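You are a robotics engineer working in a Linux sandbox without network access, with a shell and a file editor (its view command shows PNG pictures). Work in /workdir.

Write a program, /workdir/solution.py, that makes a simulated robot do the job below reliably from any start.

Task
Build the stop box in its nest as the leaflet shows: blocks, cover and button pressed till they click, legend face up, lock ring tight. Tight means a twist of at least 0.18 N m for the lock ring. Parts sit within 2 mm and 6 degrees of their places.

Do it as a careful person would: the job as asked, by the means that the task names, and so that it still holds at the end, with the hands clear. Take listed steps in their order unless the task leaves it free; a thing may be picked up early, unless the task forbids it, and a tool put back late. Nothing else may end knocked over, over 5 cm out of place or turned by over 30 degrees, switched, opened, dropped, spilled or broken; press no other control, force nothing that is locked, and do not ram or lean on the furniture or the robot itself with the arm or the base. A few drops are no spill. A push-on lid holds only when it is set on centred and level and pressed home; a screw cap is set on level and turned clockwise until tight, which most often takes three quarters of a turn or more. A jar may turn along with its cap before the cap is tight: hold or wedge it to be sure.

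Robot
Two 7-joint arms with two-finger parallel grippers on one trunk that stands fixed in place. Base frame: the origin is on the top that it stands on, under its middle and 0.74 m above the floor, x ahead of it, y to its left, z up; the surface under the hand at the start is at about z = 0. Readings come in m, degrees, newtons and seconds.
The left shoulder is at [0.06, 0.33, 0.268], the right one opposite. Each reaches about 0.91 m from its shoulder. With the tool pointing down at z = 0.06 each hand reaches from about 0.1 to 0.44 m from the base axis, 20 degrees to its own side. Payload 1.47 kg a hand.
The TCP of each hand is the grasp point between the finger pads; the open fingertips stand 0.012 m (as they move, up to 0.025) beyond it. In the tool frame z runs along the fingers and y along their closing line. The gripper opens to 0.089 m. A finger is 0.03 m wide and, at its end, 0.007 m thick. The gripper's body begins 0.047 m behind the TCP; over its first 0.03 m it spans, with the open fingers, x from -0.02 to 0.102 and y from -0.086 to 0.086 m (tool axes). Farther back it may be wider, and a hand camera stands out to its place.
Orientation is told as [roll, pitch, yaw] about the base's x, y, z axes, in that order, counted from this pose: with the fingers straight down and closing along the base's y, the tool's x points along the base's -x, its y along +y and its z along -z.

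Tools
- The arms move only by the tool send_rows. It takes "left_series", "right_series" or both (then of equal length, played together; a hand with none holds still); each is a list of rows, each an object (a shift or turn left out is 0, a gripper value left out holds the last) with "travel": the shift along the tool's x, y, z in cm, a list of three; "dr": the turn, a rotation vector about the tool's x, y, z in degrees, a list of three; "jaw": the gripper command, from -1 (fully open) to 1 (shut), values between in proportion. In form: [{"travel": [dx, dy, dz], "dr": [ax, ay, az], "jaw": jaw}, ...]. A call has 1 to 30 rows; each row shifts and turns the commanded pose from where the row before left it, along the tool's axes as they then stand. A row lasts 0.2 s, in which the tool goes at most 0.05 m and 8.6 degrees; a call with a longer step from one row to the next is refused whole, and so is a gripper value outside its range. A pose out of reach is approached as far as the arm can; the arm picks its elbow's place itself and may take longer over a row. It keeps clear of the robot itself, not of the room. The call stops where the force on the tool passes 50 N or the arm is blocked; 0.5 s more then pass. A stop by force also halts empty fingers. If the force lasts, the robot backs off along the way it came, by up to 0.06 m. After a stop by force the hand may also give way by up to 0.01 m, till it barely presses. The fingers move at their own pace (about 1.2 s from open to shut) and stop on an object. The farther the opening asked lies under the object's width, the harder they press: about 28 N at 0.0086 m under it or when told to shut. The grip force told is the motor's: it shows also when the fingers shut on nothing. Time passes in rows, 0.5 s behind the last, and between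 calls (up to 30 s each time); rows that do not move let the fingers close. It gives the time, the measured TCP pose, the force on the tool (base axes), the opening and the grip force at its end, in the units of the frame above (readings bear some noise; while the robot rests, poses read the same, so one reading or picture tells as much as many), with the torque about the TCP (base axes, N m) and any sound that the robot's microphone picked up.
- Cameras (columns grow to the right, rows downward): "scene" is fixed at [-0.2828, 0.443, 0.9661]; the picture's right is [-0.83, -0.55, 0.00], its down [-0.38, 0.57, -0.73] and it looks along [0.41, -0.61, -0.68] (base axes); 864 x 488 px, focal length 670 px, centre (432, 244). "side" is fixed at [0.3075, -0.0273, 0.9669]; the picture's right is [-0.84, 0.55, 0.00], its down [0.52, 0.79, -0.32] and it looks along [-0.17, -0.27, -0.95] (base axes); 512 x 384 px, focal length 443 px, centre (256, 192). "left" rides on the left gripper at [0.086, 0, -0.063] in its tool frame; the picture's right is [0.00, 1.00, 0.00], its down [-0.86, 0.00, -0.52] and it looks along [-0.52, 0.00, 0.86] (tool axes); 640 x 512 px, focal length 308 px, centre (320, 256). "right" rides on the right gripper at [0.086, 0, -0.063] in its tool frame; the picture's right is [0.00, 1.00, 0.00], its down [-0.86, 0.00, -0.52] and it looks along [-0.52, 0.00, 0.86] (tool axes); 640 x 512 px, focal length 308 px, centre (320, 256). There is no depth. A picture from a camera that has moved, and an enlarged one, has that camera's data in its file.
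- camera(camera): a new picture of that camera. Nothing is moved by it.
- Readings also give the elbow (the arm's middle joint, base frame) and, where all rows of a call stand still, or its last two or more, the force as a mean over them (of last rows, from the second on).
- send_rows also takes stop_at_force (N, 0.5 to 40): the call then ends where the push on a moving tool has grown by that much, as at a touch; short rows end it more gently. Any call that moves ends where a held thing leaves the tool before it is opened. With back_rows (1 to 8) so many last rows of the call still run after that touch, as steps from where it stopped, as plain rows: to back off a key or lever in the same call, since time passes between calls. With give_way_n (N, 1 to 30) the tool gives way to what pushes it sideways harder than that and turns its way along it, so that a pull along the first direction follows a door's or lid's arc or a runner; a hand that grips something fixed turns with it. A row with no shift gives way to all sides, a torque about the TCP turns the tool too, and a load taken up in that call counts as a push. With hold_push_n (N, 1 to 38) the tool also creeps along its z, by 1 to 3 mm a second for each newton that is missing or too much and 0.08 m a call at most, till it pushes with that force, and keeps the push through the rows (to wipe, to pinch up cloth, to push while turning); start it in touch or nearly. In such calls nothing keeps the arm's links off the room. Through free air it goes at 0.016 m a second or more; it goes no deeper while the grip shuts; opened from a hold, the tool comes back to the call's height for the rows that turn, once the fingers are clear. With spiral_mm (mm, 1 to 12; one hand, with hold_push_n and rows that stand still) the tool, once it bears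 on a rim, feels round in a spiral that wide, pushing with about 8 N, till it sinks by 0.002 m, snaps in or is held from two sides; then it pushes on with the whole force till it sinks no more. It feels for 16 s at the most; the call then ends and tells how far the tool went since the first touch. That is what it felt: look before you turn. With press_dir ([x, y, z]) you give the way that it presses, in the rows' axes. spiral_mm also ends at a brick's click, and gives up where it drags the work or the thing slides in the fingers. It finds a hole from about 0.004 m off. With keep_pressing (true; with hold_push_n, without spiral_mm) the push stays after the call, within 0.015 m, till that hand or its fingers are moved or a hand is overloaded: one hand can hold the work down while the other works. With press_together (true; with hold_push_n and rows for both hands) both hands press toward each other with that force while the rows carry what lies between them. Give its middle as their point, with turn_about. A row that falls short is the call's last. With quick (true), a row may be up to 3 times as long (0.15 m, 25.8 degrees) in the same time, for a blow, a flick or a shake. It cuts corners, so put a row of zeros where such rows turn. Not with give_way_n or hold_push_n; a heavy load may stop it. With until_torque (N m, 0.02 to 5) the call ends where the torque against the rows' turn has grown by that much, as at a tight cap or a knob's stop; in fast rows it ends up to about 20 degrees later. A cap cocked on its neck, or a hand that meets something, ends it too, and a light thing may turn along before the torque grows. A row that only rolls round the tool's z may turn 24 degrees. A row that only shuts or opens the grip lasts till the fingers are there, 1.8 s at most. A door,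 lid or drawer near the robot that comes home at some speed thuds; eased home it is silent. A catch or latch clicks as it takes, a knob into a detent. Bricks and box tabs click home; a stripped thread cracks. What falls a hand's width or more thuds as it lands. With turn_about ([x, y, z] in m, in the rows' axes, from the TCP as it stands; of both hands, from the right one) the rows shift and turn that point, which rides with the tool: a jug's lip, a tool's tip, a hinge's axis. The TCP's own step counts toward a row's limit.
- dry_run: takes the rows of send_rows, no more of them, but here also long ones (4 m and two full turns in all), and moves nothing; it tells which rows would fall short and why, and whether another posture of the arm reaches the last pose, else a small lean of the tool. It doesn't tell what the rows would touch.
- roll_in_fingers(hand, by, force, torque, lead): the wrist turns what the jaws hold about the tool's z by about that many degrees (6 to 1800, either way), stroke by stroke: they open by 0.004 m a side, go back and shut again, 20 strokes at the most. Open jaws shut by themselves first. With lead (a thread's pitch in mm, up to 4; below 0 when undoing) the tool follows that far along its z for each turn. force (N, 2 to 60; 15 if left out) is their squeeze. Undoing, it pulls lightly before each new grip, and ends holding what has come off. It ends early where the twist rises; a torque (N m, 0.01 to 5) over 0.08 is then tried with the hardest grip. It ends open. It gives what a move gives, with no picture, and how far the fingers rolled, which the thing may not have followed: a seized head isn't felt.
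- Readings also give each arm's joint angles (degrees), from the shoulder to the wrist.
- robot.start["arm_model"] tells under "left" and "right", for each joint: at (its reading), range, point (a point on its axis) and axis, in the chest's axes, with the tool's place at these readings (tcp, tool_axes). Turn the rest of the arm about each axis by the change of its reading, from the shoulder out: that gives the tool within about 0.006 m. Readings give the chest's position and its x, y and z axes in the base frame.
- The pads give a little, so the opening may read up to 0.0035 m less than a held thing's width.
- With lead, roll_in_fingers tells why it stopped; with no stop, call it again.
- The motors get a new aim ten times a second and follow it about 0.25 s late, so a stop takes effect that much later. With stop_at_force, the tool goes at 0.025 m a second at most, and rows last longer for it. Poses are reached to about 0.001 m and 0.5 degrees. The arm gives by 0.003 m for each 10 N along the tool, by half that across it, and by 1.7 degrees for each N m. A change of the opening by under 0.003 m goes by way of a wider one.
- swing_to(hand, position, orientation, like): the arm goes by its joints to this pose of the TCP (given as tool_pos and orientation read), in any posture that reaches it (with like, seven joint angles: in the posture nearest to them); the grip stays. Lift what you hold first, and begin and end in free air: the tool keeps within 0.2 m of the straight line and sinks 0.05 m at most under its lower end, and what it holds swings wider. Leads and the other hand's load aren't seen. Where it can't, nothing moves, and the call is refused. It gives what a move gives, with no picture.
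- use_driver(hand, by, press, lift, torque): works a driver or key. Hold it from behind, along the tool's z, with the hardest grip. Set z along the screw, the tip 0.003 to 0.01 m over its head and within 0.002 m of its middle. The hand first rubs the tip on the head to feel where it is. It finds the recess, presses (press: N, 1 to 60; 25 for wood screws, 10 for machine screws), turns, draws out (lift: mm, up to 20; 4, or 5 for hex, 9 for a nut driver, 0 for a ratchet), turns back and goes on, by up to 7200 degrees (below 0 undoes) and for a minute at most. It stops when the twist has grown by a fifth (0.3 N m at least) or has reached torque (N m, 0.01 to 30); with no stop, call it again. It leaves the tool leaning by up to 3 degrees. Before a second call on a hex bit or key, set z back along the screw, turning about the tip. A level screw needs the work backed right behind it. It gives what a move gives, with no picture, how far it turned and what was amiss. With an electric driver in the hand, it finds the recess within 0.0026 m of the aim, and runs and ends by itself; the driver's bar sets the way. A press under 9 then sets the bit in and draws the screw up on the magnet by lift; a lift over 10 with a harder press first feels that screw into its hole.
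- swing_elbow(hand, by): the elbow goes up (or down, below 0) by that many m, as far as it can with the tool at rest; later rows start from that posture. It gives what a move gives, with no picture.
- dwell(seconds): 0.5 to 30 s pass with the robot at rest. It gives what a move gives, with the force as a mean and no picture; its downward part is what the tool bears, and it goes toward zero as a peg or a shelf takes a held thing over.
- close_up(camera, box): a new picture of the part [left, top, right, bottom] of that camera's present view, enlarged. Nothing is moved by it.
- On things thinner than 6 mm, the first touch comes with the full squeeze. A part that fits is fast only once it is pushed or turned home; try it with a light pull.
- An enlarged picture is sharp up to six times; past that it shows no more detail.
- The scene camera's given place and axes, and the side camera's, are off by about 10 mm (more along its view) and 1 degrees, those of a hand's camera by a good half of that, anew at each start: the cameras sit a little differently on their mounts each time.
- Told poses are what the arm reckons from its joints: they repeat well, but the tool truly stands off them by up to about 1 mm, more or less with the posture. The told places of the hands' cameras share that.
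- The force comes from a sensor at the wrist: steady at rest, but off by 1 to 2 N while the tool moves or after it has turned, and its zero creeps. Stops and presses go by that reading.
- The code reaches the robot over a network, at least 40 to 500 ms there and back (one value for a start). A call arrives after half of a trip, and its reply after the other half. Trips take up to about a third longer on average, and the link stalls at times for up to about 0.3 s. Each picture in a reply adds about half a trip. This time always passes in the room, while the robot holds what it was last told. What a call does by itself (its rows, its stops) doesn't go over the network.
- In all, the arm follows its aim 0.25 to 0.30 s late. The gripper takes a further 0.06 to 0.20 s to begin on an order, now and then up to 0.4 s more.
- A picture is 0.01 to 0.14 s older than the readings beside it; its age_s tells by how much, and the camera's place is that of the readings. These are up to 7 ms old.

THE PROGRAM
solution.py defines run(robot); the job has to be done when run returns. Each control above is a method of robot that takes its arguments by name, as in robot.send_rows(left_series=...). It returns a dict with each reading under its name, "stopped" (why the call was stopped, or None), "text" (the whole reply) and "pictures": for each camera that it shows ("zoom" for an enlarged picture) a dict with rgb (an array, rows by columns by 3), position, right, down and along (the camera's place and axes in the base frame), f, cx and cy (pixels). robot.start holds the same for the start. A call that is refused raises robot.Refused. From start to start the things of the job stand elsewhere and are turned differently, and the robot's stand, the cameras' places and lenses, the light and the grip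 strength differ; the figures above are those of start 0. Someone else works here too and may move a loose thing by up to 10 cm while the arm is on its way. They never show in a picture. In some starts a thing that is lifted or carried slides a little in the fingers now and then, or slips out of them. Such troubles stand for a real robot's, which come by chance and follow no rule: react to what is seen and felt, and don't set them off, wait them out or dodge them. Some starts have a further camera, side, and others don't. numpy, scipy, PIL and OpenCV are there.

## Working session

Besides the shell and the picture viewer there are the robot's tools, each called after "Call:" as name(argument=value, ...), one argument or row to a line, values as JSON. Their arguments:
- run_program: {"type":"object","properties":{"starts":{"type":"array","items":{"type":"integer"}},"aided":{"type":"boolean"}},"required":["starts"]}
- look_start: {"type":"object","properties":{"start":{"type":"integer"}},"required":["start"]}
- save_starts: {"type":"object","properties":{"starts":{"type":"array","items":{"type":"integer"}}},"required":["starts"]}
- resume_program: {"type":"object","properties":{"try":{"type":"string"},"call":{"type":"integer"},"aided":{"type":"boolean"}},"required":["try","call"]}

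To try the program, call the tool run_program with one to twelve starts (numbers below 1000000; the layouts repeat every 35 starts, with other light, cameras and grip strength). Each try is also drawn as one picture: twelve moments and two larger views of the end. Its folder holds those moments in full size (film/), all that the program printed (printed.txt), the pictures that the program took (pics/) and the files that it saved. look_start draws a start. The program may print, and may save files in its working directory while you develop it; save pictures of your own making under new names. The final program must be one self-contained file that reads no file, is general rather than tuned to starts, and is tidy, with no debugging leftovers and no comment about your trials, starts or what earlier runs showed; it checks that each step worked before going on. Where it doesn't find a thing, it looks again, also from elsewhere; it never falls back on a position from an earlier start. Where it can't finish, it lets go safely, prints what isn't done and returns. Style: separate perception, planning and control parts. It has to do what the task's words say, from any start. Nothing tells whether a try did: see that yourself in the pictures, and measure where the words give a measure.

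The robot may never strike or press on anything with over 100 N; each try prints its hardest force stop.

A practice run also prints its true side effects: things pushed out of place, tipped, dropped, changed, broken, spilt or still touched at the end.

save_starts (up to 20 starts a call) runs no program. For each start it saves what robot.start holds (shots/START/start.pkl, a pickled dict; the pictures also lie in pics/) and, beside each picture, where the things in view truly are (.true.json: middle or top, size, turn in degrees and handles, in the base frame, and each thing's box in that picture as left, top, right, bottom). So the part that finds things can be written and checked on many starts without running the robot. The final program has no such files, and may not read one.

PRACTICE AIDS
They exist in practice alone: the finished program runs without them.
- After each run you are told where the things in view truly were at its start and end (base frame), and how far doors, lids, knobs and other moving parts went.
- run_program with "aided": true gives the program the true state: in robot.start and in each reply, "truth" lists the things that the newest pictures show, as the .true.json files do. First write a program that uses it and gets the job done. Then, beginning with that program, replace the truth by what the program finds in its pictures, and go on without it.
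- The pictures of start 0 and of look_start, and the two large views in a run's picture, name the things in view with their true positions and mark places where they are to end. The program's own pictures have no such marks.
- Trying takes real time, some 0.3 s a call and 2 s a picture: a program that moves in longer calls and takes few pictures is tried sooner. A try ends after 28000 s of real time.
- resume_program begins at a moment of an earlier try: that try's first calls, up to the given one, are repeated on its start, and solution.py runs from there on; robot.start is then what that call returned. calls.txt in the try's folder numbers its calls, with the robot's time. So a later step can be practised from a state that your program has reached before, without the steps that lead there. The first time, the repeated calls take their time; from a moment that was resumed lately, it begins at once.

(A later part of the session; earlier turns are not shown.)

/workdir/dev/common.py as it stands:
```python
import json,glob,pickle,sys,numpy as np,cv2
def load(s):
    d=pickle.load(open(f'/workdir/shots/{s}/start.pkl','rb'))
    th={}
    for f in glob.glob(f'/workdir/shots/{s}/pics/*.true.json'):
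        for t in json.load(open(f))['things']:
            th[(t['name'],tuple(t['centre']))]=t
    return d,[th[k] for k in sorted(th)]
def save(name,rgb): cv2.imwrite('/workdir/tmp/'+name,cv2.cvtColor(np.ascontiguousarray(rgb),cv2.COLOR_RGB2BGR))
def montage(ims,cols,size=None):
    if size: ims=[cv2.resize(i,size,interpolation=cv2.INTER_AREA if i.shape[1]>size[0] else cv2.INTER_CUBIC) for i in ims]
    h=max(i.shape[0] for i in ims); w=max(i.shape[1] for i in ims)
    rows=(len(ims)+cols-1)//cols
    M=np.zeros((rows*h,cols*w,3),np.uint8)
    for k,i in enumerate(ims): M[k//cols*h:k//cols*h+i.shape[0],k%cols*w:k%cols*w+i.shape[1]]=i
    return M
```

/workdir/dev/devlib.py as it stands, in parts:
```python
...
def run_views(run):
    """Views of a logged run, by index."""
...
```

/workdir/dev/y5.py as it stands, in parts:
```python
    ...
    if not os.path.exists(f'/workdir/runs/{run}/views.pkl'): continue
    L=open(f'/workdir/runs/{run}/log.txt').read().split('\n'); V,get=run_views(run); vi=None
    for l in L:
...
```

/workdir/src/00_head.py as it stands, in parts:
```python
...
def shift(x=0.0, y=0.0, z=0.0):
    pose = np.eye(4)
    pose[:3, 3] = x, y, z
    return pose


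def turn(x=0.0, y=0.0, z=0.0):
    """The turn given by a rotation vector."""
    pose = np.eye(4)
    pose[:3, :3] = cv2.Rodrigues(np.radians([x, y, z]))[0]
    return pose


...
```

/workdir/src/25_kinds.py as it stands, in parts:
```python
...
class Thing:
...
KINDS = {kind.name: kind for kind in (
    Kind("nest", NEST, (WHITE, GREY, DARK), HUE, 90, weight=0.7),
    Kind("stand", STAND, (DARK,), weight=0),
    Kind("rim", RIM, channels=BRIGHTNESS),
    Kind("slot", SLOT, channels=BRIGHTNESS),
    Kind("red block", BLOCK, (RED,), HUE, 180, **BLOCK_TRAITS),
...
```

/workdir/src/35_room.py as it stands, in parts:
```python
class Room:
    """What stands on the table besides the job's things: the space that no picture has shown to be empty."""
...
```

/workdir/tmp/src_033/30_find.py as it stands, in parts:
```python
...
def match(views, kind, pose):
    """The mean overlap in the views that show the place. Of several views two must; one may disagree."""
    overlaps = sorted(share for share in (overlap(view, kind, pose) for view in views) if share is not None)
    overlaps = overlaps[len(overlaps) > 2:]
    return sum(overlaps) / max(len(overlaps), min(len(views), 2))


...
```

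```bash
cd /workdir; grep -n "^STEP\|^MISHAP\|^SLIPPED\|^LEAD\|^GRASP\|^locate\|stopped\|^NO R\|^PUT\|^refused" runs/039_start107/log.txt | grep -v "push on the tool\|touch" | cut -c1-260 | head -120
```

```text
38:STEP red block
39:GRASP red block right [ 462.29 -243.47    0.    114.  ] lean 0 tool [ 459.44 -237.07   54.36  114.  ] tilt 0 34 49 True cost -2
68:    103.0 r send_ 26 [ 333.5 -356.3   65.4  -90. ] F [ 0.2  0.1 -0.8] tz -0.01 gap 34.0 24.5 J [-20   2 168  84] heard: snap stopped in row 26 (right hand): the force on the tool changed by as much as was asked; the commanded pose now 
75:STEP green block
76:GRASP green block right [ 322.46 -165.69    0.    171.  ] lean 0 tool [ 329.38 -166.78   54.36   -9.  ] tilt 0 34 49 True cost -16
92:    130.8 r swing 0 [ 344.  -335.   150.5  -74.8] F [ 0.4 -0.1  0.4] tz 0.01 gap 24.0 0.2 J [-32   0 159  73] stopped (right hand): the held thing left the tool; the commanded pose is now the measured one
95:SLIPPED green block
96:MISHAP the green block slipped out of the fingers
97:LEAD green block [ 333.76 -364.5    32.  ]
134:locate green block 0.46 flat 0.42 [ 333.17 -362.81   32.09] lean 6.4 0.0
142:LEAD green block [ 425.25 -136.09    3.  ]
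170:locate green block 1.76 flat 1.76 [ 422.34 -142.29    5.89] lean 91.1 90.0
179:GRASP green block right [ 431.28 -122.17    6.05   64.05] lean 90 tool [ 420.87 -145.56   26.94 -113.98] tilt 15 34 50 False cost 18
192:refused 2 [250.91 -82.9  150.   120.  ] [   9.66   -0.71   -0.    153.74   64.     82.79 -154.62]
194:    236.6 r swing 0 [254.4 -95.7 144.4  95.7] F [-0.3 -0.4  1. ] tz -0.04 gap 24.0 0.0 J [ -17    2  161 -132] heard: thud stopped (right hand): the held thing left the tool; the commanded pose is now the measured one
197:SLIPPED green block
198:MISHAP the green block slipped out of the fingers
199:LEAD green block [247.35 -77.72  15.  ]
228:locate green block 0.05 flat 0.00 [247.39 -79.35 130.66] lean 158.6 180.0
237:LEAD green block [123.42 -23.69   7.  ]
263:locate green block 1.75 flat 1.69 [120.84 -22.54   5.97] lean 90.0 90.0
272:GRASP green block right [ 139.25  -34.57    6.05 -132.99] lean 90 tool [127.19 -26.75  27.06 -32.98] tilt 15 34 50 False cost 58
287:    351.1 r send_ 9 [205.8 -17.6  32.9  99.9] F [0.  0.3 0.6] tz -0.01 gap 34.0 24.9 J [ 19   0 128 -16] stopped in row 6 (right hand): the force on the tool changed by as much as was asked; the commanded pose now l
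289:PUT ASIDE [204.64 -10.95   7.83 -80.1 ] lean 73 False
291:LEAD green block [208.25 -31.65  15.  ]
320:locate green block 1.82 flat 1.83 [208.18 -29.65   5.94] lean 92.0 90.0
329:GRASP green block right [204.39  -7.92   6.05  92.09] lean 90 tool [208.79 -33.14  26.94 -80.11] tilt 15 34 50 False cost 19
344:    417.8 r send_ 9 [220.1 -74.9  26.9 -80. ] F [0.  0.1 0. ] tz -0.01 gap 34.0 24.2 J [ 45   0 107 169] stopped in row 7 (right hand): the force on the tool changed by as much as was asked; the commanded pose now l
346:PUT ASIDE [223.69 -94.97   0.16 -79.9 ] lean 3 False
348:LEAD green block [223.89 -96.18  15.  ]
377:locate green block 1.59 flat 1.59 [223.62 -94.82  21.89] lean 0.7 0.0
386:GRASP green block right [223.62 -94.83  -0.   -80.32] lean 0 tool [222.44 -87.93  54.36  99.68] tilt 0 34 49 True cost -16
414:    485.8 r send_ 24 [ 333.7 -372.8   68.9  -90.2] F [-0.1  0.2 -0.7] tz 0.01 gap 34.0 24.3 J [-20   2 167  81] heard: snap stopped in row 24 (right hand): the force on the tool changed by as much as was asked; the commanded pose now 
421:STEP red block
422:GRASP red block right [473.83 -75.35   0.     3.  ] lean 0 tool [480.82 -74.99  54.36   3.  ] tilt 0 34 49 True cost -16
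454:    541.2 r send_ 26 [ 333.7 -388.4   64.5  -89.9] F [-0.1 -0.1 -1. ] tz 0.01 gap 34.0 24.4 J [-18   1 167  77] heard: snap stopped in row 26 (right hand): the force on the tool changed by as much as was asked; the commanded pose now 
461:STEP gland
462:GRASP gland right [ 349.05 -232.64    0.    174.  ] lean 0 tool [ 340.59 -231.75   34.3    -6.  ] tilt 0 26.2 41.2 True cost -15
498:    596.1 r send_ 30 [ 334.3 -406.    60.1   90.2] F [0.  0.  0.9] tz 0.0 gap 0.0 21.2 J [ -16   -2  166 -105] stopped in row 23 (right hand): the force on the tool changed by as much as was asked; the commanded pose now 
504:STEP cover
505:GRASP cover right [ 197.03 -491.73    0.     39.  ] lean 0 tool [ 197.03 -491.73   31.89  -51.  ] tilt 0 68 83 True cost -16
533:    638.5 r send_ 24 [ 332.9 -364.9   61.6    0.1] F [-0.1  0.1 -1.9] tz 0.0 gap 68.0 23.6 J [-18  -1 168  -7] heard: snap stopped in row 24 (right hand): the force on the tool changed by as much as was asked; the commanded pose now 
540:STEP legend
541:GRASP legend right [358.96 -58.92  16.   -89.94] lean 0 tool [358.96 -58.92  34.65   0.06] tilt 0 58 73 True cost -3
569:    677.9 r send_ 19 [ 333.8 -364.3   92.7    0. ] F [-0.1 -0.2 -0.4] tz 0.0 gap 57.5 22.7 J [-25   0 166  -7] stopped in row 14 (right hand): the force on the tool changed by as much as was asked; the commanded pose now 
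575:    686.5 r send_ 9 [ 332.3 -364.6   84.1    0.5] F [ 0.5 -0.2  0.9] tz 0.01 gap 57.5 22.0 J [-24  -1 167  -8] stopped in row 8 (right hand): the force on the tool changed by as much as was asked; the commanded pose now l
583:STEP ring
584:GRASP ring right [ 303.55 -573.31    0.      0.  ] lean 0 tool [ 303.55 -573.31   26.44   75.  ] tilt 0 32.8 47.8 True cost -15
599:MISHAP the fingers did not get hold of the ring
600:LEAD ring [ 300.95 -574.25   15.  ]
620:locate ring 0.00 flat 0.12 [ 300.95 -574.25    5.  ] lean 0.0 0.0
625:LEAD ring [ 210.98 -562.3     3.  ]
649:locate ring 1.40 flat 1.30 [ 213.78 -561.65    3.95] lean 0.3 0.0
652:LEAD ring [ 332.47 -362.5    67.  ]
679:locate ring 0.87 flat 0.15 [ 329.9  -364.61   60.36] lean 74.4 0.0
680:LEAD ring [ 301.81 -404.06   23.  ]
702:locate ring 0.80 flat 0.07 [ 334.57 -359.52   69.28] lean 79.8 90.0
703:LEAD ring [ 367.88 -394.98    3.  ]
722:locate ring 0.73 flat 0.11 [ 328.73 -361.46   69.93] lean 80.7 90.0
723:LEAD ring [ 376.97 -345.13   35.  ]
747:locate ring 0.82 flat 0.14 [ 323.8  -367.97   56.47] lean 66.1 90.0
757:LEAD ring [ 363.38 -328.88    3.  ]
777:locate ring 0.78 flat 0.09 [ 329.55 -366.9    59.84] lean 54.3 90.0
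778:LEAD ring [ 302.65 -329.21    3.  ]
796:locate ring 0.79 flat 0.00 [ 334.51 -369.42   68.95] lean 78.6 90.0
799:LEAD ring [ 370.1  -365.34   79.  ]
826:locate ring 0.89 flat 0.18 [ 329.56 -365.76   61.68] lean 68.2 90.0
830:LEAD ring [381.41 162.47  27.  ]
850:locate ring 0.65 flat 0.67 [367.03 198.41  25.27] lean 75.3 90.0
853:LEAD ring [ 385.55 -415.79    3.  ]
874:locate ring 0.61 flat 0.54 [ 347.54 -411.9    29.1 ] lean 73.8 90.0
879:LEAD ring [ 549.35 -361.39   31.  ]
883:    1003.7 r swing 0 [ 624.2 -410.9  258.8  -40.6] F [-0.3  0.3 -0.1] tz 0.01 gap 88.8 0.0 J [42  1 51 29] stopped (right hand): the arm was blocked (hand on something outside); the commanded pose is now the measured 
884:NO ROUTE [ 624.2 -410.9  258.8  -40.6] [ 633.53 -409.99  239.45  -30.  ]
898:locate ring 1.01 flat 0.72 [ 553.22 -359.28   24.26] lean 61.8 90.0
899:LEAD ring [ 558.73 -506.23   43.  ]
904:    1027.7 r swing 0 [ 618.3 -469.1  241.4 -150.4] F [ 0.6 -0.6  0.8] tz -0.03 gap 88.8 0.1 J [ 38  -1  61 142] stopped (right hand): the arm was blocked (hand on something outside); the commanded pose is now the measured 
906:    1031.3 r swing 0 [ 612.6 -466.2  262.9 -150. ] F [ 0.5 -0.5  0.7] tz -0.03 gap 88.8 0.1 J [ 38  -2  56 141] stopped (right hand): the arm was blocked (hand on something outside); the commanded pose is now the measured 
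907:    1035.9 r swing 0 [ 608.  -462.6  263.1 -108.6] F [ 0.5 -0.2 -0.2] tz -0.01 gap 88.8 0.0 J [ 38  -1  57 102] stopped (right hand): the arm was blocked (hand on something outside); the commanded pose is now the measured 
908:NO ROUTE [ 608.  -462.6  263.1 -108.6] [ 642.91 -457.63  251.45   30.  ]
909:LEAD ring [284.97  86.65   7.  ]
930:locate ring 0.91 flat 0.84 [267.94  89.49  12.31] lean 67.8 90.0
931:LEAD ring [350.19 206.79   3.  ]
939:NO REACH [252.99 206.79 211.45 180.  ]
951:locate ring 0.00 flat 0.27 [ 300.95 -574.25    5.  ] lean 0.0 90.0
952:LEAD ring [374.13 211.68   3.  ]
961:refused 2 [276.93 211.68 260.   180.  ] [ 76.75  16.    -0.    95.41 -26.97  65.1  -92.46]
963:refused 1 [276.93 211.68 260.   180.  ] [ 76.75  16.    -0.    95.41 -26.97  65.1  -92.46]
965:refused 0 [276.93 211.68 260.   180.  ] [ 76.75  16.    -0.    95.41 -26.97  65.1  -92.46]
966:refused 2 [276.93 211.68 260.   180.  ] [ 76.75  16.    -0.    95.41 -26.97  65.1  -92.46]
967:refused 1 [279.12 221.39 262.27 152.12] [ 77.13  19.1    0.    90.5  -26.79  68.33 -67.47]
969:refused 0 [279.12 221.39 262.27 152.12] [ 77.13  19.1    0.    90.5  -26.79  68.33 -67.47]
981:locate ring 0.31 flat 0.60 [334.07 198.84   5.54] lean 87.1 90.0
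982:LEAD ring [ 308.97 -662.72    7.  ]
983:    1108.3 r swing 0 [ 419.7 -572.6  224.9  -83. ] F [0.2 1.2 1.3] tz 0.02 gap 88.8 0.1 J [ 12   0 103  34] stopped (right hand): the force on the tool passed its limit at 50 N (the readings are from after the stop); t
987:    1115.9 r swing 0 [ 320.6 -752.7  226.   -73.3] F [-2.2  0.1  8.4] tz 0.02 gap 86.1 0.1 J [25 -3 83 11] stopped (right hand): the force on the tool passed its limit at 58 N (the readings are from after the stop); t
992:    1125.7 r swing 0 [ 355.6 -659.1  233.2   15.6] F [ 1.2 -2.4 -0.4] tz 0.02 gap 88.8 0.3 J [  0   0 116 -47] stopped (right hand): the force on the tool passed its limit at 52 N (the readings are from after the stop); t
997:LEAD ring [328.22 177.94   3.  ]
1023:locate ring 0.59 flat 0.25 [344.03 192.12  39.98] lean 51.9 90.0
1024:LEAD ring [ 463.69 -655.69    3.  ]
1025:    1167.7 r swing 0 [ 469.7 -658.9  213.3  -98.9] F [0.2 5.4 1.5] tz 0.22 gap 88.3 0.1 J [22  3 90 47] stopped (right hand): the force on the tool passed its limit at 50 N (the readings are from after the stop); t
1029:    1174.1 r swing 0 [ 420.6 -742.6  236.7 -118.2] F [0.7 0.8 4.4] tz 0.08 gap 89.6 1.2 J [25 -1 82 56] stopped (right hand): the force on the tool passed its limit at 50 N (the readings are from after the stop); t
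1033:    1183.6 r swing 0 [ 433.3 -678.2  230.3   46.6] F [ 1.4 -2.  -0.4] tz -0.04 gap 88.8 0.0 J [  2  -1 118 -80] stopped (right hand): the force on the tool passed its limit at 52 N (the readings are from after the stop); t
1038:LEAD ring [ 369.62 -654.88    3.  ]
1039:    1195.2 r swing 0 [ 384.1 -642.4  210.7   19.6] F [-3.9  7.2  4. ] tz -0.12 gap 87.5 0.0 J [ -7   0 129 -59] stopped (right hand): the force on the tool passed its limit at 50 N (the readings are from after the stop); t
1042:    1202.5 r send_ 2 [ 321.3 -739.8  237.4 -119.9] F [-0.9  1.7  5.1] tz 0.03 gap 89.1 1.0 J [14 -3 98 47] stopped in row 2 (right hand): the force on the tool passed its limit at 50 N (the readings are from after the
1043:    1204.3 r swing 0 [ 328.9 -739.5  238.3 -108. ] F [-0.9  0.6  4. ] tz 0.03 gap 89.1 0.5 J [18 -2 91 40] stopped (right hand): the force on the tool passed its limit at 54 N (the readings are from after the stop); t
1046:    1209.3 r send_ 2 [ 418.3 -738.9  237.7  -60. ] F [-1.1  0.8  2.6] tz 0.02 gap 88.8 0.6 J [40  0 57 10] stopped in row 2 (right hand): the force on the tool passed its limit at 50 N (the readings are from after the
1049:LEAD ring [284.98 192.11   3.  ]
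1060:NO REACH [187.78 192.11 211.45 180.  ]
1072:locate ring 0.60 flat 0.92 [268.63 214.06   8.57] lean 78.0 90.0
1073:LEAD ring [ 280.59 -341.14   51.  ]
1094:locate ring 1.18 flat 0.08 [ 337.61 -366.84   68.02] lean 82.9 90.0
1095:LEAD ring [  86.81 -377.21   11.  ]
1114:locate ring 0.00 flat 0.18 [ 300.95 -574.25    5.  ] lean 0.0 90.0
1115:LEAD ring [ 276.33 -713.08    3.  ]
1116:    1272.3 r swing 0 [ 313.2 -760.9  237.   -80.6] F [1.  0.6 0.5] tz 0.05 gap 88.8 0.6 J [27 -1 78 16] stopped (right hand): the force on the tool passed its limit at 50 N (the readings are from after the stop); t
1120:    1278.8 r swing 0 [ 304.8 -791.7  222.1  -50.7] F [-1.  -2.5 10.1] tz -0.02 gap 84.8 0.1 J [ 30  -2  76 -10] stopped (right hand): the force on the tool passed its limit at 59 N (the readings are from after the stop); t
1124:    1286.3 r swing 0 [ 314.1 -764.9  222.     3. ] F [-0.1  4.5 11.3] tz -0.02 gap 88.0 0.1 J [ 18   2  93 -69] stopped (right hand): the force on the tool passed its limit at 74 N (the readings are from after the stop); t
1129:LEAD ring [20.74 44.04  3.  ]
```

View /workdir/runs/039_start107/film.png

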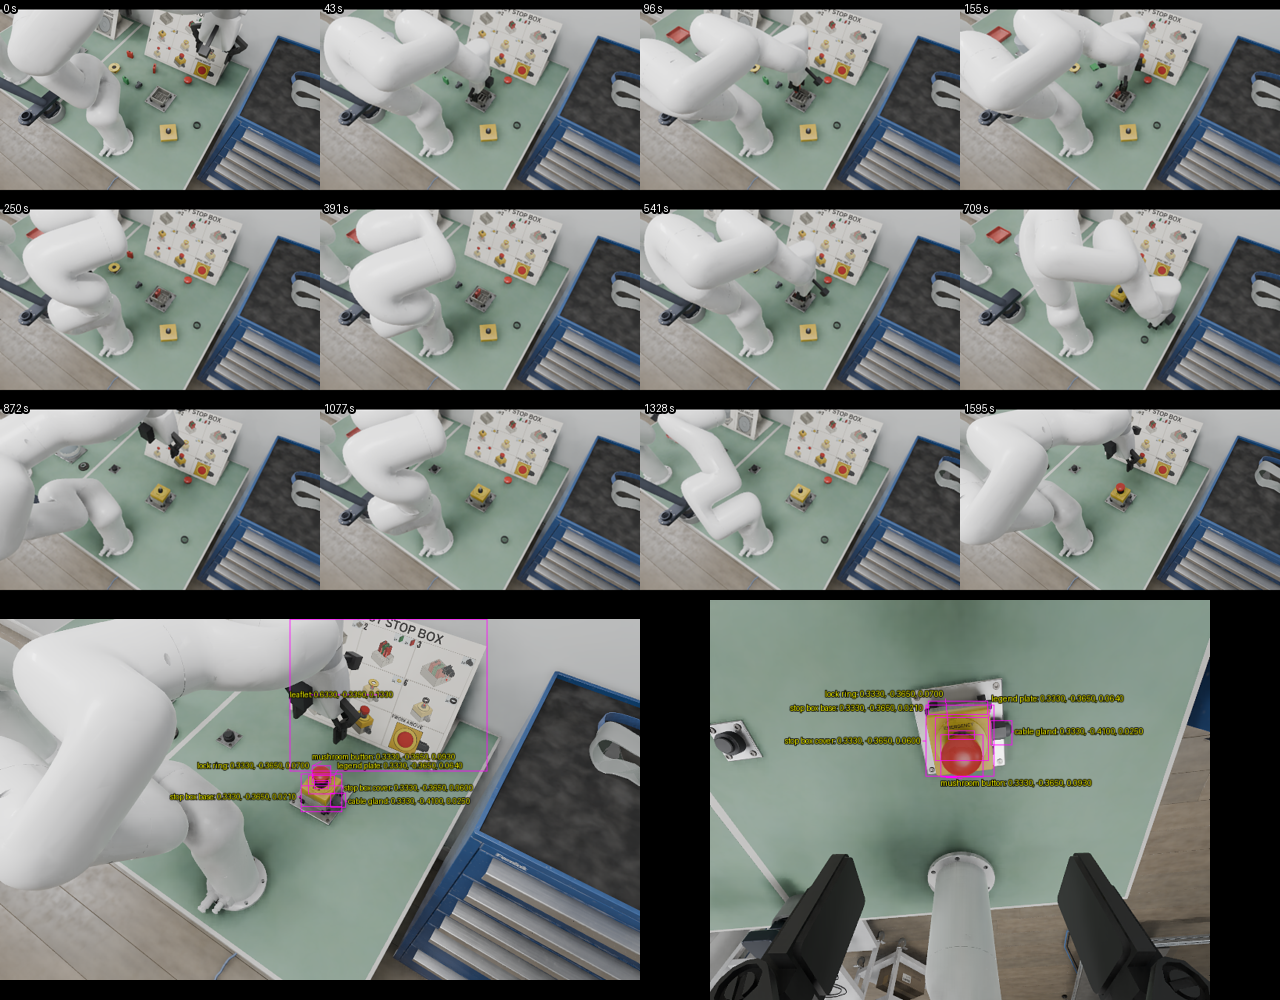

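```bash
cd /workdir; sed -n '583,652p' runs/039_start107/log.txt | cut -c1-200; sed -n 1,37p runs/039_start107/log.txt | cut -c1-200; cat dev/devlib.py dev/mv.py
```

```text
STEP ring
GRASP ring right [ 303.55 -573.31    0.      0.  ] lean 0 tool [ 303.55 -573.31   26.44   75.  ] tilt 0 32.8 47.8 True cost -15
    692.6 r send_ 1 [ 331.3 -363.5  150.     0.5] F [ 0.3  0.2 -0.1] tz 0.0 gap 70.5 0.1 J [-35   0 162  -7]
    694.5 r send_ 1 [ 331.3 -363.6  149.9    0.5] F [ 0.  -0.1 -0.3] tz -0.01 gap 47.5 0.1 J [-35   0 162  -7]
    697.8 r swing 0 [ 303.7 -573.3  149.7   75.1] F [ 0.1 -0.1  0.4] tz 0.01 gap 47.5 0.2 J [ -18   -2  149 -119]
    699.7 r send_ 3 [ 303.  -573.3   81.    75.1] F [0.1 0.4 0.3] tz 0.0 gap 47.5 0.0 J [  -8   -3  154 -120]
view 58
settle ring 0.74 [-2.  0.]
fit ring [ 0.39  0.07 -0.    0.   -0.    0.  ] 0.93
truth ring err [-0.05 -0.25 -0.  ] yaw 81.0 tilt 0 lean 0.0 [0.0, 0.01]
    703.0 r dwell 0 [ 303.1 -573.4   81.4   75.1] F [0.1 0.2 0.3] tz 0.0 gap 47.5 0.1 J [  -8   -3  154 -120]
    704.2 r send_ 1 [ 301.  -574.5   81.3   75. ] F [ 0.3 -0.2  0.1] tz 0.01 gap 47.5 0.0 J [  -8   -4  154 -120]
    707.3 r send_ 11 [ 301.5 -574.    26.4   75.1] F [-0.1  0.   0.2] tz 0.01 gap 47.5 0.0 J [   2   -4  155 -121]
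    708.8 r send_ 1 [ 301.3 -573.7   26.1   75.1] F [0.  0.  0.1] tz 0.01 gap 22.4 0.0 J [   2   -4  155 -121]
    710.5 r send_ 1 [ 301.3 -573.7   26.1   75.1] F [-0.1  0.   0.3] tz 0.0 gap 47.5 0.1 J [   2   -4  155 -121]
    712.2 r send_ 4 [ 300.7 -573.6   81.4   75.1] F [-0.3  0.1 -0.2] tz -0.01 gap 47.5 0.1 J [  -9   -4  154 -120]
MISHAP the fingers did not get hold of the ring
LEAD ring [ 300.95 -574.25   15.  ]
    714.5 r send_ 3 [ 300.4 -573.6  150.    75.1] F [-0.2 -0.1 -0.2] tz 0.0 gap 47.5 0.1 J [ -19   -4  149 -119]
    716.2 r send_ 1 [ 300.6 -573.7  149.7   75.1] F [-0.1  0.   0.3] tz 0.0 gap 88.8 0.0 J [ -18   -4  149 -119]
    721.4 r swing 0 [ 300.6 -485.2  205.2  -89.8] F [ 0.2 -0.4  0. ] tz -0.02 gap 88.8 0.1 J [-45   1 162  87]
view 59
    726.6 r swing 0 [ 349.4 -489.6  223.7   59.8] F [-0.4  0.3 -0.7] tz 0.04 gap 88.8 0.0 J [-22  -1 141 -62]
view 60
    729.3 r swing 0 [ 300.2 -477.   223.6   89.9] F [ 0.   0.2 -0.5] tz 0.0 gap 88.8 0.1 J [-47   0 160 -92]
view 61
   option share 0.11 iou 0.46 sunk 26.4 lean 25
   option share 0.11 iou 0.45 sunk 22.1 lean 21
   option share 0.14 iou 0.44 sunk 20.1 lean 18
   option share 0.00 iou 0.00 sunk 0.0 lean 0
   option share 0.00 iou 0.00 sunk 0.0 lean 0
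   option share 0.00 iou 0.00 sunk 0.0 lean 180
   option share 0.00 iou 0.00 sunk 0.0 lean 0
   option share 0.07 iou 0.05 sunk 0.0 lean 0
   option share 0.00 iou 0.00 sunk 0.0 lean 0
   option share 0.06 iou 0.05 sunk 0.0 lean 0
   option share 0.06 iou 0.05 sunk 0.0 lean 180
locate ring 0.00 flat 0.12 [ 300.95 -574.25    5.  ] lean 0.0 0.0
    734.7 r swing 0 [ 277.2 -560.7  213.2  -30.2] F [-0.3  0.  -0.6] tz 0.0 gap 88.8 0.1 J [-36   0 154 -20]
view 62
    737.9 r swing 0 [ 372.6 -449.5  323.3   60. ] F [-0.1  0.4 -0.8] tz 0.02 gap 88.8 0.0 J [-22   0 124 -62]
view 63
LEAD ring [ 210.98 -562.3     3.  ]
    744.2 r swing 0 [ 220.2 -466.   149.8 -150. ] F [ 0.6 -0.3  1.1] tz -0.01 gap 88.8 0.0 J [-50  -2 169 122]
    745.7 r swing 0 [ 221.9 -556.4  149.9 -149.9] F [ 0.2 -0.5  0.7] tz 0.0 gap 88.8 0.0 J [-32   0 159 106]
    747.6 r send_ 3 [ 222.2 -556.2   92.6 -149.9] F [ 0.3 -0.3  0.7] tz 0.0 gap 88.8 0.2 J [-23   1 164 109]
view 64
    750.4 r send_ 3 [ 221.3 -555.3  150.2 -149.9] F [ 0.3 -0.4  1. ] tz 0.0 gap 88.8 0.0 J [-32   0 160 106]
    751.9 r swing 0 [ 219.6 -465.6  149.8 -149.9] F [ 0.2 -0.7  1. ] tz 0.0 gap 88.8 0.0 J [-50  -2 169 122]
    756.0 r swing 0 [ 199.9 -555.7  150.4  -30.1] F [ 0.  -0.2 -0.3] tz 0.0 gap 88.8 0.0 J [-44  -5 168 -31]
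    757.9 r send_ 3 [ 199.9 -556.    91.9  -30.1] F [-0.1 -0.1 -0.2] tz 0.01 gap 88.8 0.1 J [-34  -6 174 -32]
view 65
    760.3 r send_ 3 [ 199.7 -555.2  150.   -30.1] F [-0.1  0.  -0.3] tz 0.0 gap 88.8 0.0 J [-44  -5 169 -30]
    762.9 r swing 0 [ 294.8 -514.1  211.5   29.9] F [-0.5  0.3 -0.6] tz 0.04 gap 88.8 0.0 J [-21   0 141 -45]
view 66
   option share 0.74 iou 0.65 sunk 0.0 lean 0
   option share 0.73 iou 0.65 sunk 0.0 lean 180
   option share 0.74 iou 0.65 sunk 0.0 lean 0
   option share 0.00 iou 0.00 sunk 0.0 lean 0
   option share 0.74 iou 0.65 sunk 0.0 lean 0
   option share 0.74 iou 0.65 sunk 0.0 lean 180
   option share 0.63 iou 0.67 sunk 0.0 lean 0
   option share 0.63 iou 0.67 sunk 0.0 lean 0
   option share 0.00 iou 0.00 sunk 0.0 lean 0
   option share 0.63 iou 0.67 sunk 0.0 lean 0
   option share 0.63 iou 0.67 sunk 0.0 lean 180
locate ring 1.40 flat 1.30 [ 213.78 -561.65    3.95] lean 0.3 0.0
    768.2 r swing 0 [ 340.5 -519.9  379.7  -19.8] F [-0.2 -0.1 -0.3] tz 0.0 gap 88.8 0.1 J [-26   0 117 -14]
view 67
LEAD ring [ 332.47 -362.5    67.  ]
    1.0 r send_ 1 [ 377.7 -537.9  380.4 -180. ] F [-0.6  0.2  0.4] tz 0.0 gap 88.8 0.1 J [-19  18 110 141]
    2.4 l send_ 2 [455.  -83.1 379.5 180. ] F [ 0.1  0.  -0.6] tz 0.01 gap 88.8 0.1 J [  23    6   62 -132]
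    6.5 l swing 0 [289.2 523.2 380.2  39.9] F [1.2 0.9 0.3] tz 0.05 gap 88.8 0.0 J [-34  -2 122   1]
    10.8 r swing 0 [ 380.  -480.1  379.6  -24.9] F [-0.8 -0.2 -1.7] tz 0.0 gap 88.8 0.1 J [-39   0 132   0]
view 0
    13.2 r swing 0 [ 299.8 -399.7  380.5  -10.2] F [-0.7  0.1 -1.7] tz -0.02 gap 88.8 0.1 J [-54   0 136  -8]
view 1
    16.1 r swing 0 [ 360.3 -229.9  380.    -0.1] F [-0.8  0.3 -1.7] tz -0.01 gap 88.8 0.1 J [-30   0 120  19]
view 2
    18.7 r swing 0 [ 249.2 -149.8  380.    45.2] F [-0.6 -0.2 -1.3] tz -0.02 gap 88.8 0.0 J [-58   0 140  -3]
view 3
    21.6 r swing 0 [400.  -50.  379.9  35.1] F [-0.5 -0.1 -1.8] tz -0.03 gap 88.8 0.0 J [-22  -1 120   6]
view 4
    24.2 r swing 0 [339.4  60.1 379.8  19.9] F [-0.7  0.3 -1.8] tz -0.02 gap 88.8 0.1 J [ 1  5 90 35]
view 5
    29.4 r swing 0 [251.3  42.7 380.2  20. ] F [-0.9  0.3 -1.8] tz -0.02 gap 88.8 0.1 J [-11   2 104  43]
    32.0 r swing 0 [ 330.5 -364.4  199.6  -90.2] F [-0.8  0.1 -1.1] tz -0.01 gap 88.8 0.1 J [-39   0 155  82]
view 6
    37.7 r swing 0 [ 330.7 -363.9  200.    90.2] F [-0.3  0.3 -1.3] tz -0.02 gap 88.8 0.0 J [-39  -1 156 -97]
view 7
calibrate 0.8585526315789473 [ 333.75 -365.15    0.    -89.91] (array([-0.61,  2.89,  1.38,  0.73,  0.  ,  0.28,  3.2 , -0.94,  0.09, -0.35, -0.04, -0.07]), [np.float32(26.152237), np.float32(27.54867
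    40.7 r swing 0 [ 333.1 -365.   149.    90.1] F [-0.6  0.2 -1.9] tz -0.02 gap 88.8 0.2 J [-34  -1 161 -97]
    42.7 r send_ 4 [ 333.7 -365.1   62.1   90.2] F [-0.3  0.  -1. ] tz -0.02 gap 88.8 0.0 J [-18  -2 168 -96]
view 8
    45.6 r send_ 4 [ 333.2 -365.   149.8   90.1] F [-0.2 -0.1 -1.3] tz -0.01 gap 88.8 0.2 J [-34  -1 161 -97]
    50.2 r swing 0 [ 333.7 -365.1  149.4  -89.9] F [-0.5  0.  -1.4] tz -0.01 gap 88.8 0.1 J [-34   1 161  82]
    52.3 r send_ 4 [ 333.6 -365.7   62.4  -89.8] F [-0.4  0.  -1.3] tz -0.01 gap 88.8 0.0 J [-18   1 167  81]
view 9
calibrate 0.8475560026098303 [ 333.76 -364.5     0.    -89.94] (array([-0.47,  1.79,  1.35,  0.58, -0.03,  0.25, -0.65,  0.01, -0.03,  0.45, -0.4 ,  0.07]), [np.float32(159.45859), np.float32(361.3415
thing red block [ 462.29 -243.47    0.    114.  ] 0.9
thing green block [ 322.46 -165.69    0.    171.  ] 0.87
thing red block [473.83 -75.35   0.     3.  ] 0.9
thing gland [ 349.05 -232.64    0.    174.  ] 0.8
thing cover [ 197.03 -491.73    0.     39.  ] 0.89
thing legend [358.96 -58.92  16.   -89.94] 0.91
thing ring [ 303.55 -573.31    0.      0.  ] 0.81
thing button [ 490.16 -423.54    0.      0.  ] 0.96
import glob
from common import *
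np.set_printoptions(precision=2,suppress=True,linewidth=170)
for _f in sorted(glob.glob('/workdir/src/[0-9]*.py')): exec(compile(open(_f).read(),_f,'exec'))
def pic_tool(p):
    T=np.eye(4); u,_,vt=np.linalg.svd(np.column_stack([p['right'],p['down'],p['along']])); T[:3,:3]=u@vt; T[:3,3]=np.array(p['position'])*1000
    return T@inverse(CAMERA_MOUNT)
def draw(v,items,flip=True):
    im=np.ascontiguousarray(v.rgb.copy())
    for solid,pose,*scr in items:
        e=v.edges(solid,pose,*scr)
        for u,o in zip(e.pixels,e.outline): cv2.circle(im,tuple(np.round(u*16).astype(int)),14,(255,0,255) if o else (0,255,255),-1,cv2.LINE_AA,4)
    return im[::-1,::-1] if flip else im
class Cam(Camera):
    def __init__(s,m=None): Camera.__init__(s); s.mount=CAMERA_MOUNT if m is None else m
def LV(run,name,cam):
    d=pickle.load(open(f'/workdir/runs/{run}/{name}.pkl','rb')); return View(d,d['tool'],d['gap'],cam)
def things(run): return pickle.load(open(f'/workdir/runs/{run}/things.pkl','rb'))
def vec(T): return np.r_[T[:3,3],turn_between(np.eye(4),T)]
import os
RUN={int(p.split('start')[-1]):os.path.basename(p) for p in sorted(glob.glob('/workdir/runs/02[1-4]_start*'))}
def has(run,n): return os.path.exists(f'/workdir/runs/{run}/{n}.pkl')
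def tpose(t): return shift(t['centre'][0]*1000,t['centre'][1]*1000,0)@turn(z=t['yaw'])
BUNDLE=pickle.load(open('/workdir/dev/bundle.pkl','rb'))
def truecam(s):
    c=Cam(CAMERA_MOUNT@motion(BUNDLE[s][:6])); c.learn_colours([LV(RUN[s],n,c) for n in ('s2','s3','s5')]); return c
def true_parts(s):
    out=[]
    for t in things(RUN[s]):
        n=t['name']
        for key,name,solid in (('red contact','red block',BLOCK),('green contact','green block',BLOCK),('gland','gland',GLAND),('box cover','cover',COVER),('legend','legend',LEGEND),('lock ring','ring',RING),('mushroom','button',BUTTON),('box base','nest',NEST)):
            if key in n:
                T=tpose(t)
                if name=='gland': T=T@shift(-12,0,0)
                if name=='legend': T[2,3]=16
                if name=='cover': T[2,3]=0
                if not any(o[0]==name and distance(o[2],T)<8 for o in out): out.append((name,solid,T))
    return out
PAL=np.array([(150,200,170),(255,0,0),(0,120,0),(255,220,0),(60,60,200),(255,255,255),(30,70,70),(150,100,60),(0,0,0),(120,0,120)],np.uint8)
def crop(v,pt,half=45,size=200,labels=True,items=()):
    c=v.project(np.array(pt,float)); o=c-half; k=size/(2*half)
    M=np.array([[k,0,-k*o[0]],[0,k,-k*o[1]]])
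    im=cv2.warpAffine(v.rgb,M,(size,size),flags=cv2.INTER_CUBIC)
    for S,T in items:
        for u in v.edges(S,T).pixels: cv2.circle(im,tuple(np.round((u-o)*k*16).astype(int)),12,(255,0,255),-1,cv2.LINE_AA,4)
    if not labels: return im[::-1,::-1]
    return np.vstack([im[::-1,::-1],cv2.warpAffine(PAL[v.colours],M,(size,size),flags=cv2.INTER_NEAREST)[::-1,::-1]])
def chains():
    d,_=load(0); chest=shift(*np.multiply(d['chest position'],1000)); chest[:3,:3]=np.transpose(d['chest axes'])
    return {side:Chain(d['arm_model'][side],chest) for side in ('right','left')}
def note(*a):
    if VERBOSE: print(*a)
VERBOSE=False
def run_views(run):
    """Views of a logged run, by index."""
    d=f'/workdir/runs/{run}'; V=pickle.load(open(d+'/views.pkl','rb'))
    files=[f for f in sorted(glob.glob(d+'/pics/*.png')) if not os.path.basename(f).startswith('000')]
    def get(i,mount=None):
        v=V[i]; cam=Cam(V[-1]['mount'] if mount is None and v['side']=='right' else mount)
        cam.table_tint,cam.contrast=next((x['tint'] for x in V[::-1] if x['side']==v['side']))
        w=View(dict(v,rgb=cv2.imread(files[i])[...,::-1].copy()),v['tool'],v['gap'],cam); w.info=v; return w
    return V,get
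from devlib import *
# mv.py run:i run:j ... : show views from several runs
ims=[]
for a in sys.argv[1:]:
    run,i=a.split(':'); r,s=run.split('/'); V,get=run_views(f'{r}_start{s}'); v=get(int(i))
    im=draw(v,[(KINDS[n].solid,T) for n,T in v.info.get('items',[])]).copy(); cv2.putText(im,a,(5,20),0,.7,(255,255,255),2); ims.append(im)
save('o.png',montage(ims,3 if len(ims)!=4 else 2,(560,448) if len(ims)>2 else None))
```

```bash
cd /workdir; sed -n '/^STEP button/,$p' runs/039_start122/log.txt | grep -v "^   option\|^   marks\|^view" | cut -c1-230 | head -90
```

```text
STEP button
GRASP button right [ 250.33 -477.07    0.      0.  ] lean 0 tool [ 250.33 -477.07   32.87  -45.  ] tilt 0 39.6 54.6 True cost -16
    668.3 r send_ 1 [ 332.2 -364.8  149.8  -17.4] F [-0.2  0.  -0.2] tz 0.0 gap 43.7 0.1 J [-34   2 161   9]
    669.6 r send_ 1 [ 332.5 -364.7  150.5  -17.4] F [-0.1  0.1  0. ] tz -0.01 gap 54.8 0.1 J [-34   2 161   9]
    671.0 r swing 0 [ 250.4 -477.1  150.6  -44.9] F [-0.1 -0.1 -0.1] tz -0.01 gap 54.8 0.0 J [-44  -2 166   8]
    672.4 r send_ 3 [ 250.2 -477.2   88.1  -44.9] F [0.1 0.3 0. ] tz -0.02 gap 54.8 0.1 J [-34  -3 172   8]
settle button 0.99 [0. 0.]
fit button [-0.21  0.02 -0.   -0.   -0.   -0.  ] 1.0
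truth button err [-0.88  0.95 -0.  ] yaw 111.0 tilt 0 lean 0.0 [0.0, 0.028]
    674.8 r dwell 0 [ 250.2 -477.2   88.3  -44.9] F [ 0.   0.1 -0.3] tz -0.02 gap 54.8 0.2 J [-34  -2 172   9]
    675.7 r send_ 1 [ 250.2 -477.2   88.3  -44.9] F [-0.1  0.1 -0.1] tz -0.01 gap 54.8 0.1 J [-34  -2 172   9]
    678.7 r send_ 12 [ 250.5 -477.    33.3  -44.9] F [-0.1  0.   0.2] tz 0.0 gap 54.8 0.0 J [-19  -3 175   8]
    680.2 r send_ 1 [ 250.4 -477.    33.3  -44.9] F [-0.1  0.   0.5] tz 0.01 gap 40.0 24.4 J [-19  -3 175   9]
    681.3 r send_ 2 [ 250.3 -477.1   37.8  -44.9] F [ 0.1  0.1 -0.4] tz 0.0 gap 40.0 23.9 J [-20  -3 175   9]
    682.8 r send_ 4 [ 250.2 -476.4   87.9  -44.9] F [ 0.   0.  -0.5] tz 0.0 gap 40.0 24.7 J [-34  -3 172   9]
    684.3 r send_ 3 [ 250.3 -477.2  150.8  -44.9] F [ 0.2  0.  -0.4] tz -0.01 gap 40.0 24.7 J [-44  -2 166   9]
    685.7 r swing 0 [ 332.9 -364.4  152.6    0.1] F [0.  0.  0.1] tz 0.01 gap 29.5 0.0 J [-34   0 161  -7] heard: thud
    687.2 r send_ 1 [ 333.  -364.2  152.5    0. ] F [ 0.3 -0.1  0. ] tz 0.01 gap 0.0 22.6 J [-34   0 161  -7]
    688.9 r send_ 1 [ 333.  -364.2  152.5    0. ] F [ 0.3  0.1 -0.2] tz 0.01 gap 44.4 0.2 J [-34   0 161  -7]
SLIPPED button
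MISHAP the button slipped out of the fingers
LEAD button [ 332.49 -364.42   93.  ]
    691.0 r send_ 1 [ 333.  -364.2  152.4    0. ] F [ 0.1 -0.1 -0.2] tz 0.01 gap 88.8 0.0 J [-34   0 161  -7]
    694.5 r swing 0 [ 339.2 -353.9  182.4 -119.9] F [ 0.1  0.2 -0.3] tz -0.06 gap 88.8 0.0 J [-32  -1 153 124]
    698.4 r swing 0 [ 320.4 -364.1  182.8   -0.1] F [0.  0.1 0. ] tz -0.01 gap 88.8 0.0 J [-49  -1 166  -8]
    702.2 r swing 0 [ 339.2 -374.9  182.2  120.1] F [0.1 0.2 0.1] tz -0.06 gap 88.8 0.0 J [ -30   -1  152 -136]
locate button 0.29 flat 0.00 [ 333.76 -363.59   94.84] lean 161.0 180.0
    708.8 r swing 0 [ 305.2 -364.4  291.7   -0.1] F [ 0.1  0.  -0.2] tz 0.0 gap 88.8 0.1 J [-55   0 150  -9]
    711.0 r swing 0 [ 332.4 -220.4  401.8   90.3] F [ 0.1 -0.1  0. ] tz -0.02 gap 88.8 0.2 J [-23   1 112 -54]
    713.5 r swing 0 [ 300.5 -400.   379.7  -10.2] F [ 0.4  0.1 -0.1] tz 0.0 gap 88.8 0.0 J [-54   0 136  -7]
    715.3 r swing 0 [ 380.3 -480.5  379.8  -25.1] F [ 0.3  0.1 -0.1] tz -0.01 gap 88.8 0.0 J [-39   0 132   0]
    717.6 r swing 0 [ 360.3 -229.8  380.    -0.1] F [ 0.1  0.2 -0.4] tz 0.02 gap 88.8 0.1 J [-30   0 120  19]
    719.4 r swing 0 [ 271.  -214.4  379.9   -0.1] F [-0.1  0.2 -0.2] tz 0.01 gap 88.8 0.0 J [-45   1 129  28]
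    721.7 r swing 0 [ 340.3 -520.3  380.1  -20.1] F [ 0.3 -0.1 -0.1] tz 0.01 gap 88.8 0.0 J [-26   1 117 -14]
    724.0 r swing 0 [ 199.5 -519.7  379.7  -60.1] F [ 0.1  0.1 -0.2] tz -0.01 gap 88.8 0.0 J [-63   0 142   9]
    727.2 r swing 0 [ 249.6 -149.7  380.4   44.9] F [ 0.2  0.  -0.2] tz 0.0 gap 88.8 0.0 J [-58   1 140  -3]
    730.3 r swing 0 [399.3 -51.  380.5  35. ] F [0.  0.  0.3] tz -0.01 gap 88.8 0.0 J [-22  -1 120   6]
    732.5 r swing 0 [339.7  60.2 380.   20. ] F [ 0.1  0.5 -1. ] tz 0.02 gap 88.8 0.0 J [ 1  5 90 34]
    735.6 r swing 0 [199.7 119.8 379.9  70.1] F [ 0.1  0.3 -0.2] tz -0.02 gap 88.8 0.1 J [-16   2 115   3]
LEAD button [ 501.99 -432.16   43.  ]
    739.0 r swing 0 [254.1  47.9 379.5  70.1] F [-0.1  0.1 -0.3] tz -0.04 gap 88.8 0.1 J [-25   1 122 -10]
    741.9 r swing 0 [ 328.5 -490.5  330.  -150.2] F [0.  0.3 0.1] tz -0.09 gap 88.8 0.1 J [-40   0 139  97]
    743.1 r swing 0 [ 418.3 -480.3  329.6 -150. ] F [ 0.1 -0.1  0.1] tz -0.07 gap 88.8 0.1 J [-28   0 132 107]
    744.7 r send_ 4 [ 417.8 -480.7  251.7 -150. ] F [0.  0.  0.3] tz -0.08 gap 88.8 0.1 J [-25   0 142 102]
    746.4 r swing 0 [ 328.4 -491.   251.4 -150. ] F [0.1 0.  0.3] tz -0.08 gap 88.8 0.0 J [-39   0 151  92]
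    748.3 r swing 0 [ 425.9 -387.4  232.7  -29.9] F [ 0.3  0.1 -0.4] tz -0.04 gap 88.8 0.0 J [-36   0 156  36]
    750.4 r swing 0 [ 336.  -392.3  233.2  -30. ] F [ 0.2 -0.1 -0.1] tz -0.02 gap 88.8 0.1 J [-62  -3 168  33]
    753.4 r swing 0 [ 426.  -476.6  233.    30. ] F [ 0.3 -0.2  0. ] tz 0.0 gap 88.8 0.0 J [-23   0 144 -78]
locate button 1.21 flat 0.89 [ 506.91 -430.11   40.12] lean 77.8 90.0
LEAD button [ 571.19 -670.18   19.  ]
    760.4 r swing 0 [ 526.5 -751.   236.3 -120.3] F [ 0.8  7.4 12.4] tz -0.19 gap 89.2 0.6 J [42 -1 58 67]
    761.5 r send_ 1 [ 522.9 -754.7  251.5 -120.1] F [-0.2 -0.1  0.2] tz -0.05 gap 88.8 0.1 J [42 -1 55 68]
    762.4 r swing 0 [ 522.7 -754.3  260.  -120. ] F [ 0.   0.  -0.2] tz -0.04 gap 88.8 0.1 J [42 -1 53 68]
    763.6 r send_ 2 [ 523.3 -754.3  236.3 -119.9] F [-2.2  2.  12.3] tz -0.05 gap 89.2 0.2 J [42 -1 58 66]
    768.2 r swing 0 [ 533.2 -741.4  231.3   59.3] F [-0.7 12.2 29.6] tz -0.63 gap 91.6 2.6 J [  40    3   62 -111]
    769.3 r send_ 2 [ 527.1 -746.9  237.8   59.8] F [ 0.3  0.1 -0.4] tz -0.01 gap 88.8 0.2 J [  40    3   60 -112]
    770.3 r swing 0 [ 526.8 -747.   259.1   59.7] F [ 0.1  0.3 -0.4] tz -0.04 gap 88.8 0.0 J [  41    0   56 -111]
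    771.7 r send_ 3 [ 527.5 -747.2  236.    59.8] F [-7.8  7.6 35.9] tz -0.07 gap 89.2 0.8 J [  40    0   60 -112]
truth button err [-67.09 239.89  23.12] yaw -179.1 tilt 85 lean 77.8 [-0.006, 0.039]
thing button [ 520.   -434.11   37.17 -150.13] 0
GRASP button right [ 520.   -434.11   37.17 -150.13] lean 78 tool [ 484.67 -437.05   56.67  -65.56] tilt 61 39.6 55.6 False cost 78
    784.4 r send_ 1 [ 527.1 -747.3  236.4   59.7] F [-8.8  8.5 37. ] tz -0.13 gap 88.3 26.1 J [  40    0   60 -112]
    786.0 r swing 0 [ 578.5 -672.1  244.    46.4] F [ 6.8 10.1  9.1] tz 0.14 gap 58.0 0.1 J [ 36  -2  66 -96] stopped (right hand): the held thing left the tool; the commanded pose is now the measured one
    787.3 r send_ 1 [ 574.6 -675.5  252.1   45.3] F [ 1.7 -0.3 -0.3] tz 0.05 gap 56.9 0.3 J [ 37  -2  64 -95]
    790.0 r swing 0 [ 456.2 -486.4  260.3  -65.6] F [ 0.2  0.1 -0.1] tz -0.07 gap 55.9 0.0 J [-31  -1 157 -57]
    792.2 r send_ 6 [ 456.6 -486.8  111.3  -65.6] F [ 0.2 -0.1  0. ] tz -0.04 gap 55.9 0.1 J [ -4  -3 157 -99]
    799.8 r dwell 0 [ 456.8 -486.4  111.7  -65.6] F [0.2 0.1 0.1] tz -0.07 gap 55.9 0.0 J [ -4  -3 157 -99]
    800.7 r send_ 1 [ 456.8 -486.4  111.7  -65.6] F [0.2 0.  0. ] tz -0.05 gap 55.9 0.1 J [ -4  -3 157 -99]
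    804.5 r send_ 16 [ 484.2 -437.3   56.5  -65.7] F [-1.2 -0.5  1.3] tz -0.08 gap 55.9 0.0 J [   9    1  154 -113]
    806.0 r send_ 1 [ 485.2 -437.2   56.6  -65.6] F [-0.1  0.   0. ] tz 0.01 gap 30.0 0.1 J [   9    1  154 -113]
    807.5 r send_ 1 [ 485.3 -437.2   56.6  -65.6] F [ 0.   0.2 -0.1] tz -0.03 gap 55.9 0.0 J [   9    1  154 -113]
    809.4 r send_ 6 [ 456.3 -486.2  111.3  -65.6] F [ 0.  -0.2 -0.5] tz 0.01 gap 55.9 0.1 J [ -4  -4 157 -99]
MISHAP the fingers did not get hold of the button
LEAD button [ 506.91 -430.11   15.  ]
    811.3 r send_ 2 [ 456.4 -486.4  150.   -65.6] F [-0.2  0.2 -0.2] tz -0.02 gap 55.9 0.0 J [-12  -3 158 -90]
    812.8 r send_ 1 [ 456.5 -486.3  150.   -65.6] F [ 0.1 -0.1 -0.2] tz 0.01 gap 88.8 0.0 J [-12  -3 158 -90]
    814.1 r swing 0 [ 371.4 -516.4  150.1  -65.6] F [-0.2 -0.2  0.1] tz 0.03 gap 88.8 0.1 J [-22  -4 167 -84]
    818.6 r swing 0 [ 423.2 -478.3  224.1 -150.1] F [0.  0.  0.1] tz -0.02 gap 88.8 0.0 J [-23   0 145 100]
    823.5 r swing 0 [ 390.2 -497.7  305.3   30. ] F [-0.2 -0.1 -0.3] tz 0.04 gap 88.8 0.0 J [-30   0 137 -79]
    826.8 r swing 0 [ 435.2 -305.8  323.1  119.9] F [-0.1 -0.1  0. ] tz 0.02 gap 88.8 0.1 J [-26   0 131 -95]
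    830.2 r swing 0 [ 379.8 -479.9  379.5  -24.9] F [ 0.1 -0.1 -0.3] tz 0.05 gap 88.8 0.1 J [-39   0 132   0]
    832.8 r swing 0 [ 340.2 -519.7  380.1  -19.9] F [ 0.   0.  -0.2] tz 0.07 gap 88.8 0.0 J [-26   0 117 -15]
    834.8 r swing 0 [ 299.7 -399.8  380.2   -9.8] F [-0.3 -0.1 -0.2] tz 0.07 gap 88.8 0.1 J [-54   0 136  -7]
    837.8 r swing 0 [ 359.9 -230.5  379.8   -0. ] F [ 0.   0.  -0.1] tz 0.06 gap 88.8 0.0 J [-30   0 120  18]
    841.4 r swing 0 [ 200.6 -520.1  380.   -59.9] F [ 0.1  0.2 -0.3] tz 0.02 gap 88.8 0.0 J [-63   0 142   9]
    844.8 r swing 0 [ 250.2 -149.5  380.3   45.1] F [ 0.  -0.1 -0.4] tz 0.05 gap 88.8 0.0 J [-58   0 140  -3]
    847.8 r swing 0 [399.  -50.5 380.5  35. ] F [ 0.   0.  -0.2] tz 0.05 gap 88.8 0.0 J [-22  -1 120   6]
    850.9 r swing 0 [340.4  58.9 379.2  20.2] F [ 0.  -0.3  0. ] tz 0.06 gap 88.8 0.1 J [ 1  4 91 34]
    853.1 r swing 0 [200.1 119.3 379.8  70.3] F [-0.1  0.1  0. ] tz 0.03 gap 88.8 0.0 J [-16   3 115   3]
LEAD button [ 570.57 -668.57   19.  ]
```

```bash
cd /workdir/dev; cat > z1.py <<'EOF'
from devlib import *
ims=[]
for run in sys.argv[1:]:
    V,get=run_views(run)
    views=[get(i) for i in range(6)]
    things=[]
    import re
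    for l in open(f'/workdir/runs/{run}/log.txt'):
        if l.startswith('STEP'): break
        m=re.match(r'thing (.*) \[(.*)\]',l)
        if m:
            x,y,z,h=map(float,m[2].split()); things.append(Thing(KINDS[m[1]],shift(x,y,z)@turn(z=h)))
            if z>10: things.append(Thing(KINDS['stand'],shift(x,y,0)))
        m=re.match(r'calibrate \S+ \[(.*?)\]',l)
        if m: x,y,z,h=map(float,m[1].split()); nest=shift(x,y,0)@turn(z=h)
    things.append(Thing(KINDS['nest'],nest))
    room=Room(views,things)
    H=room.heights
    im=cv2.applyColorMap(np.clip(H*255/320,0,255).astype(np.uint8),cv2.COLORMAP_JET)[...,::-1].copy(); im[H>=600]=255
    im=cv2.resize(im[::-1,::-1],None,fx=5,fy=5,interpolation=cv2.INTER_NEAREST).copy()
    for y in range(-800,600,100):
        c=int((600-y)/8*5); cv2.line(im,(c,0),(c,im.shape[0]),(128,128,128),1); cv2.putText(im,str(y),(c+2,12),0,.4,(0,0,0),1)
    for x in range(-100,800,100):
        r=int((800-x)/8*5); cv2.line(im,(0,r),(im.shape[1],r),(128,128,128),1); cv2.putText(im,str(x),(2,r-2),0,.4,(0,0,0),1)
    ims.append(im)
save('o.png',np.vstack(ims))
EOF
PYTHONPATH=.:$PYTHONPATH python3 z1.py 039_start107 039_start122; cp ../tmp/o.png ../tmp/o1.png;  PYTHONPATH=.:$PYTHONPATH python3 mv.py 039/107:0 039/107:1 039/107:64 039/107:65 039/107:66 039/107:67
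```

```text
(no output)
```

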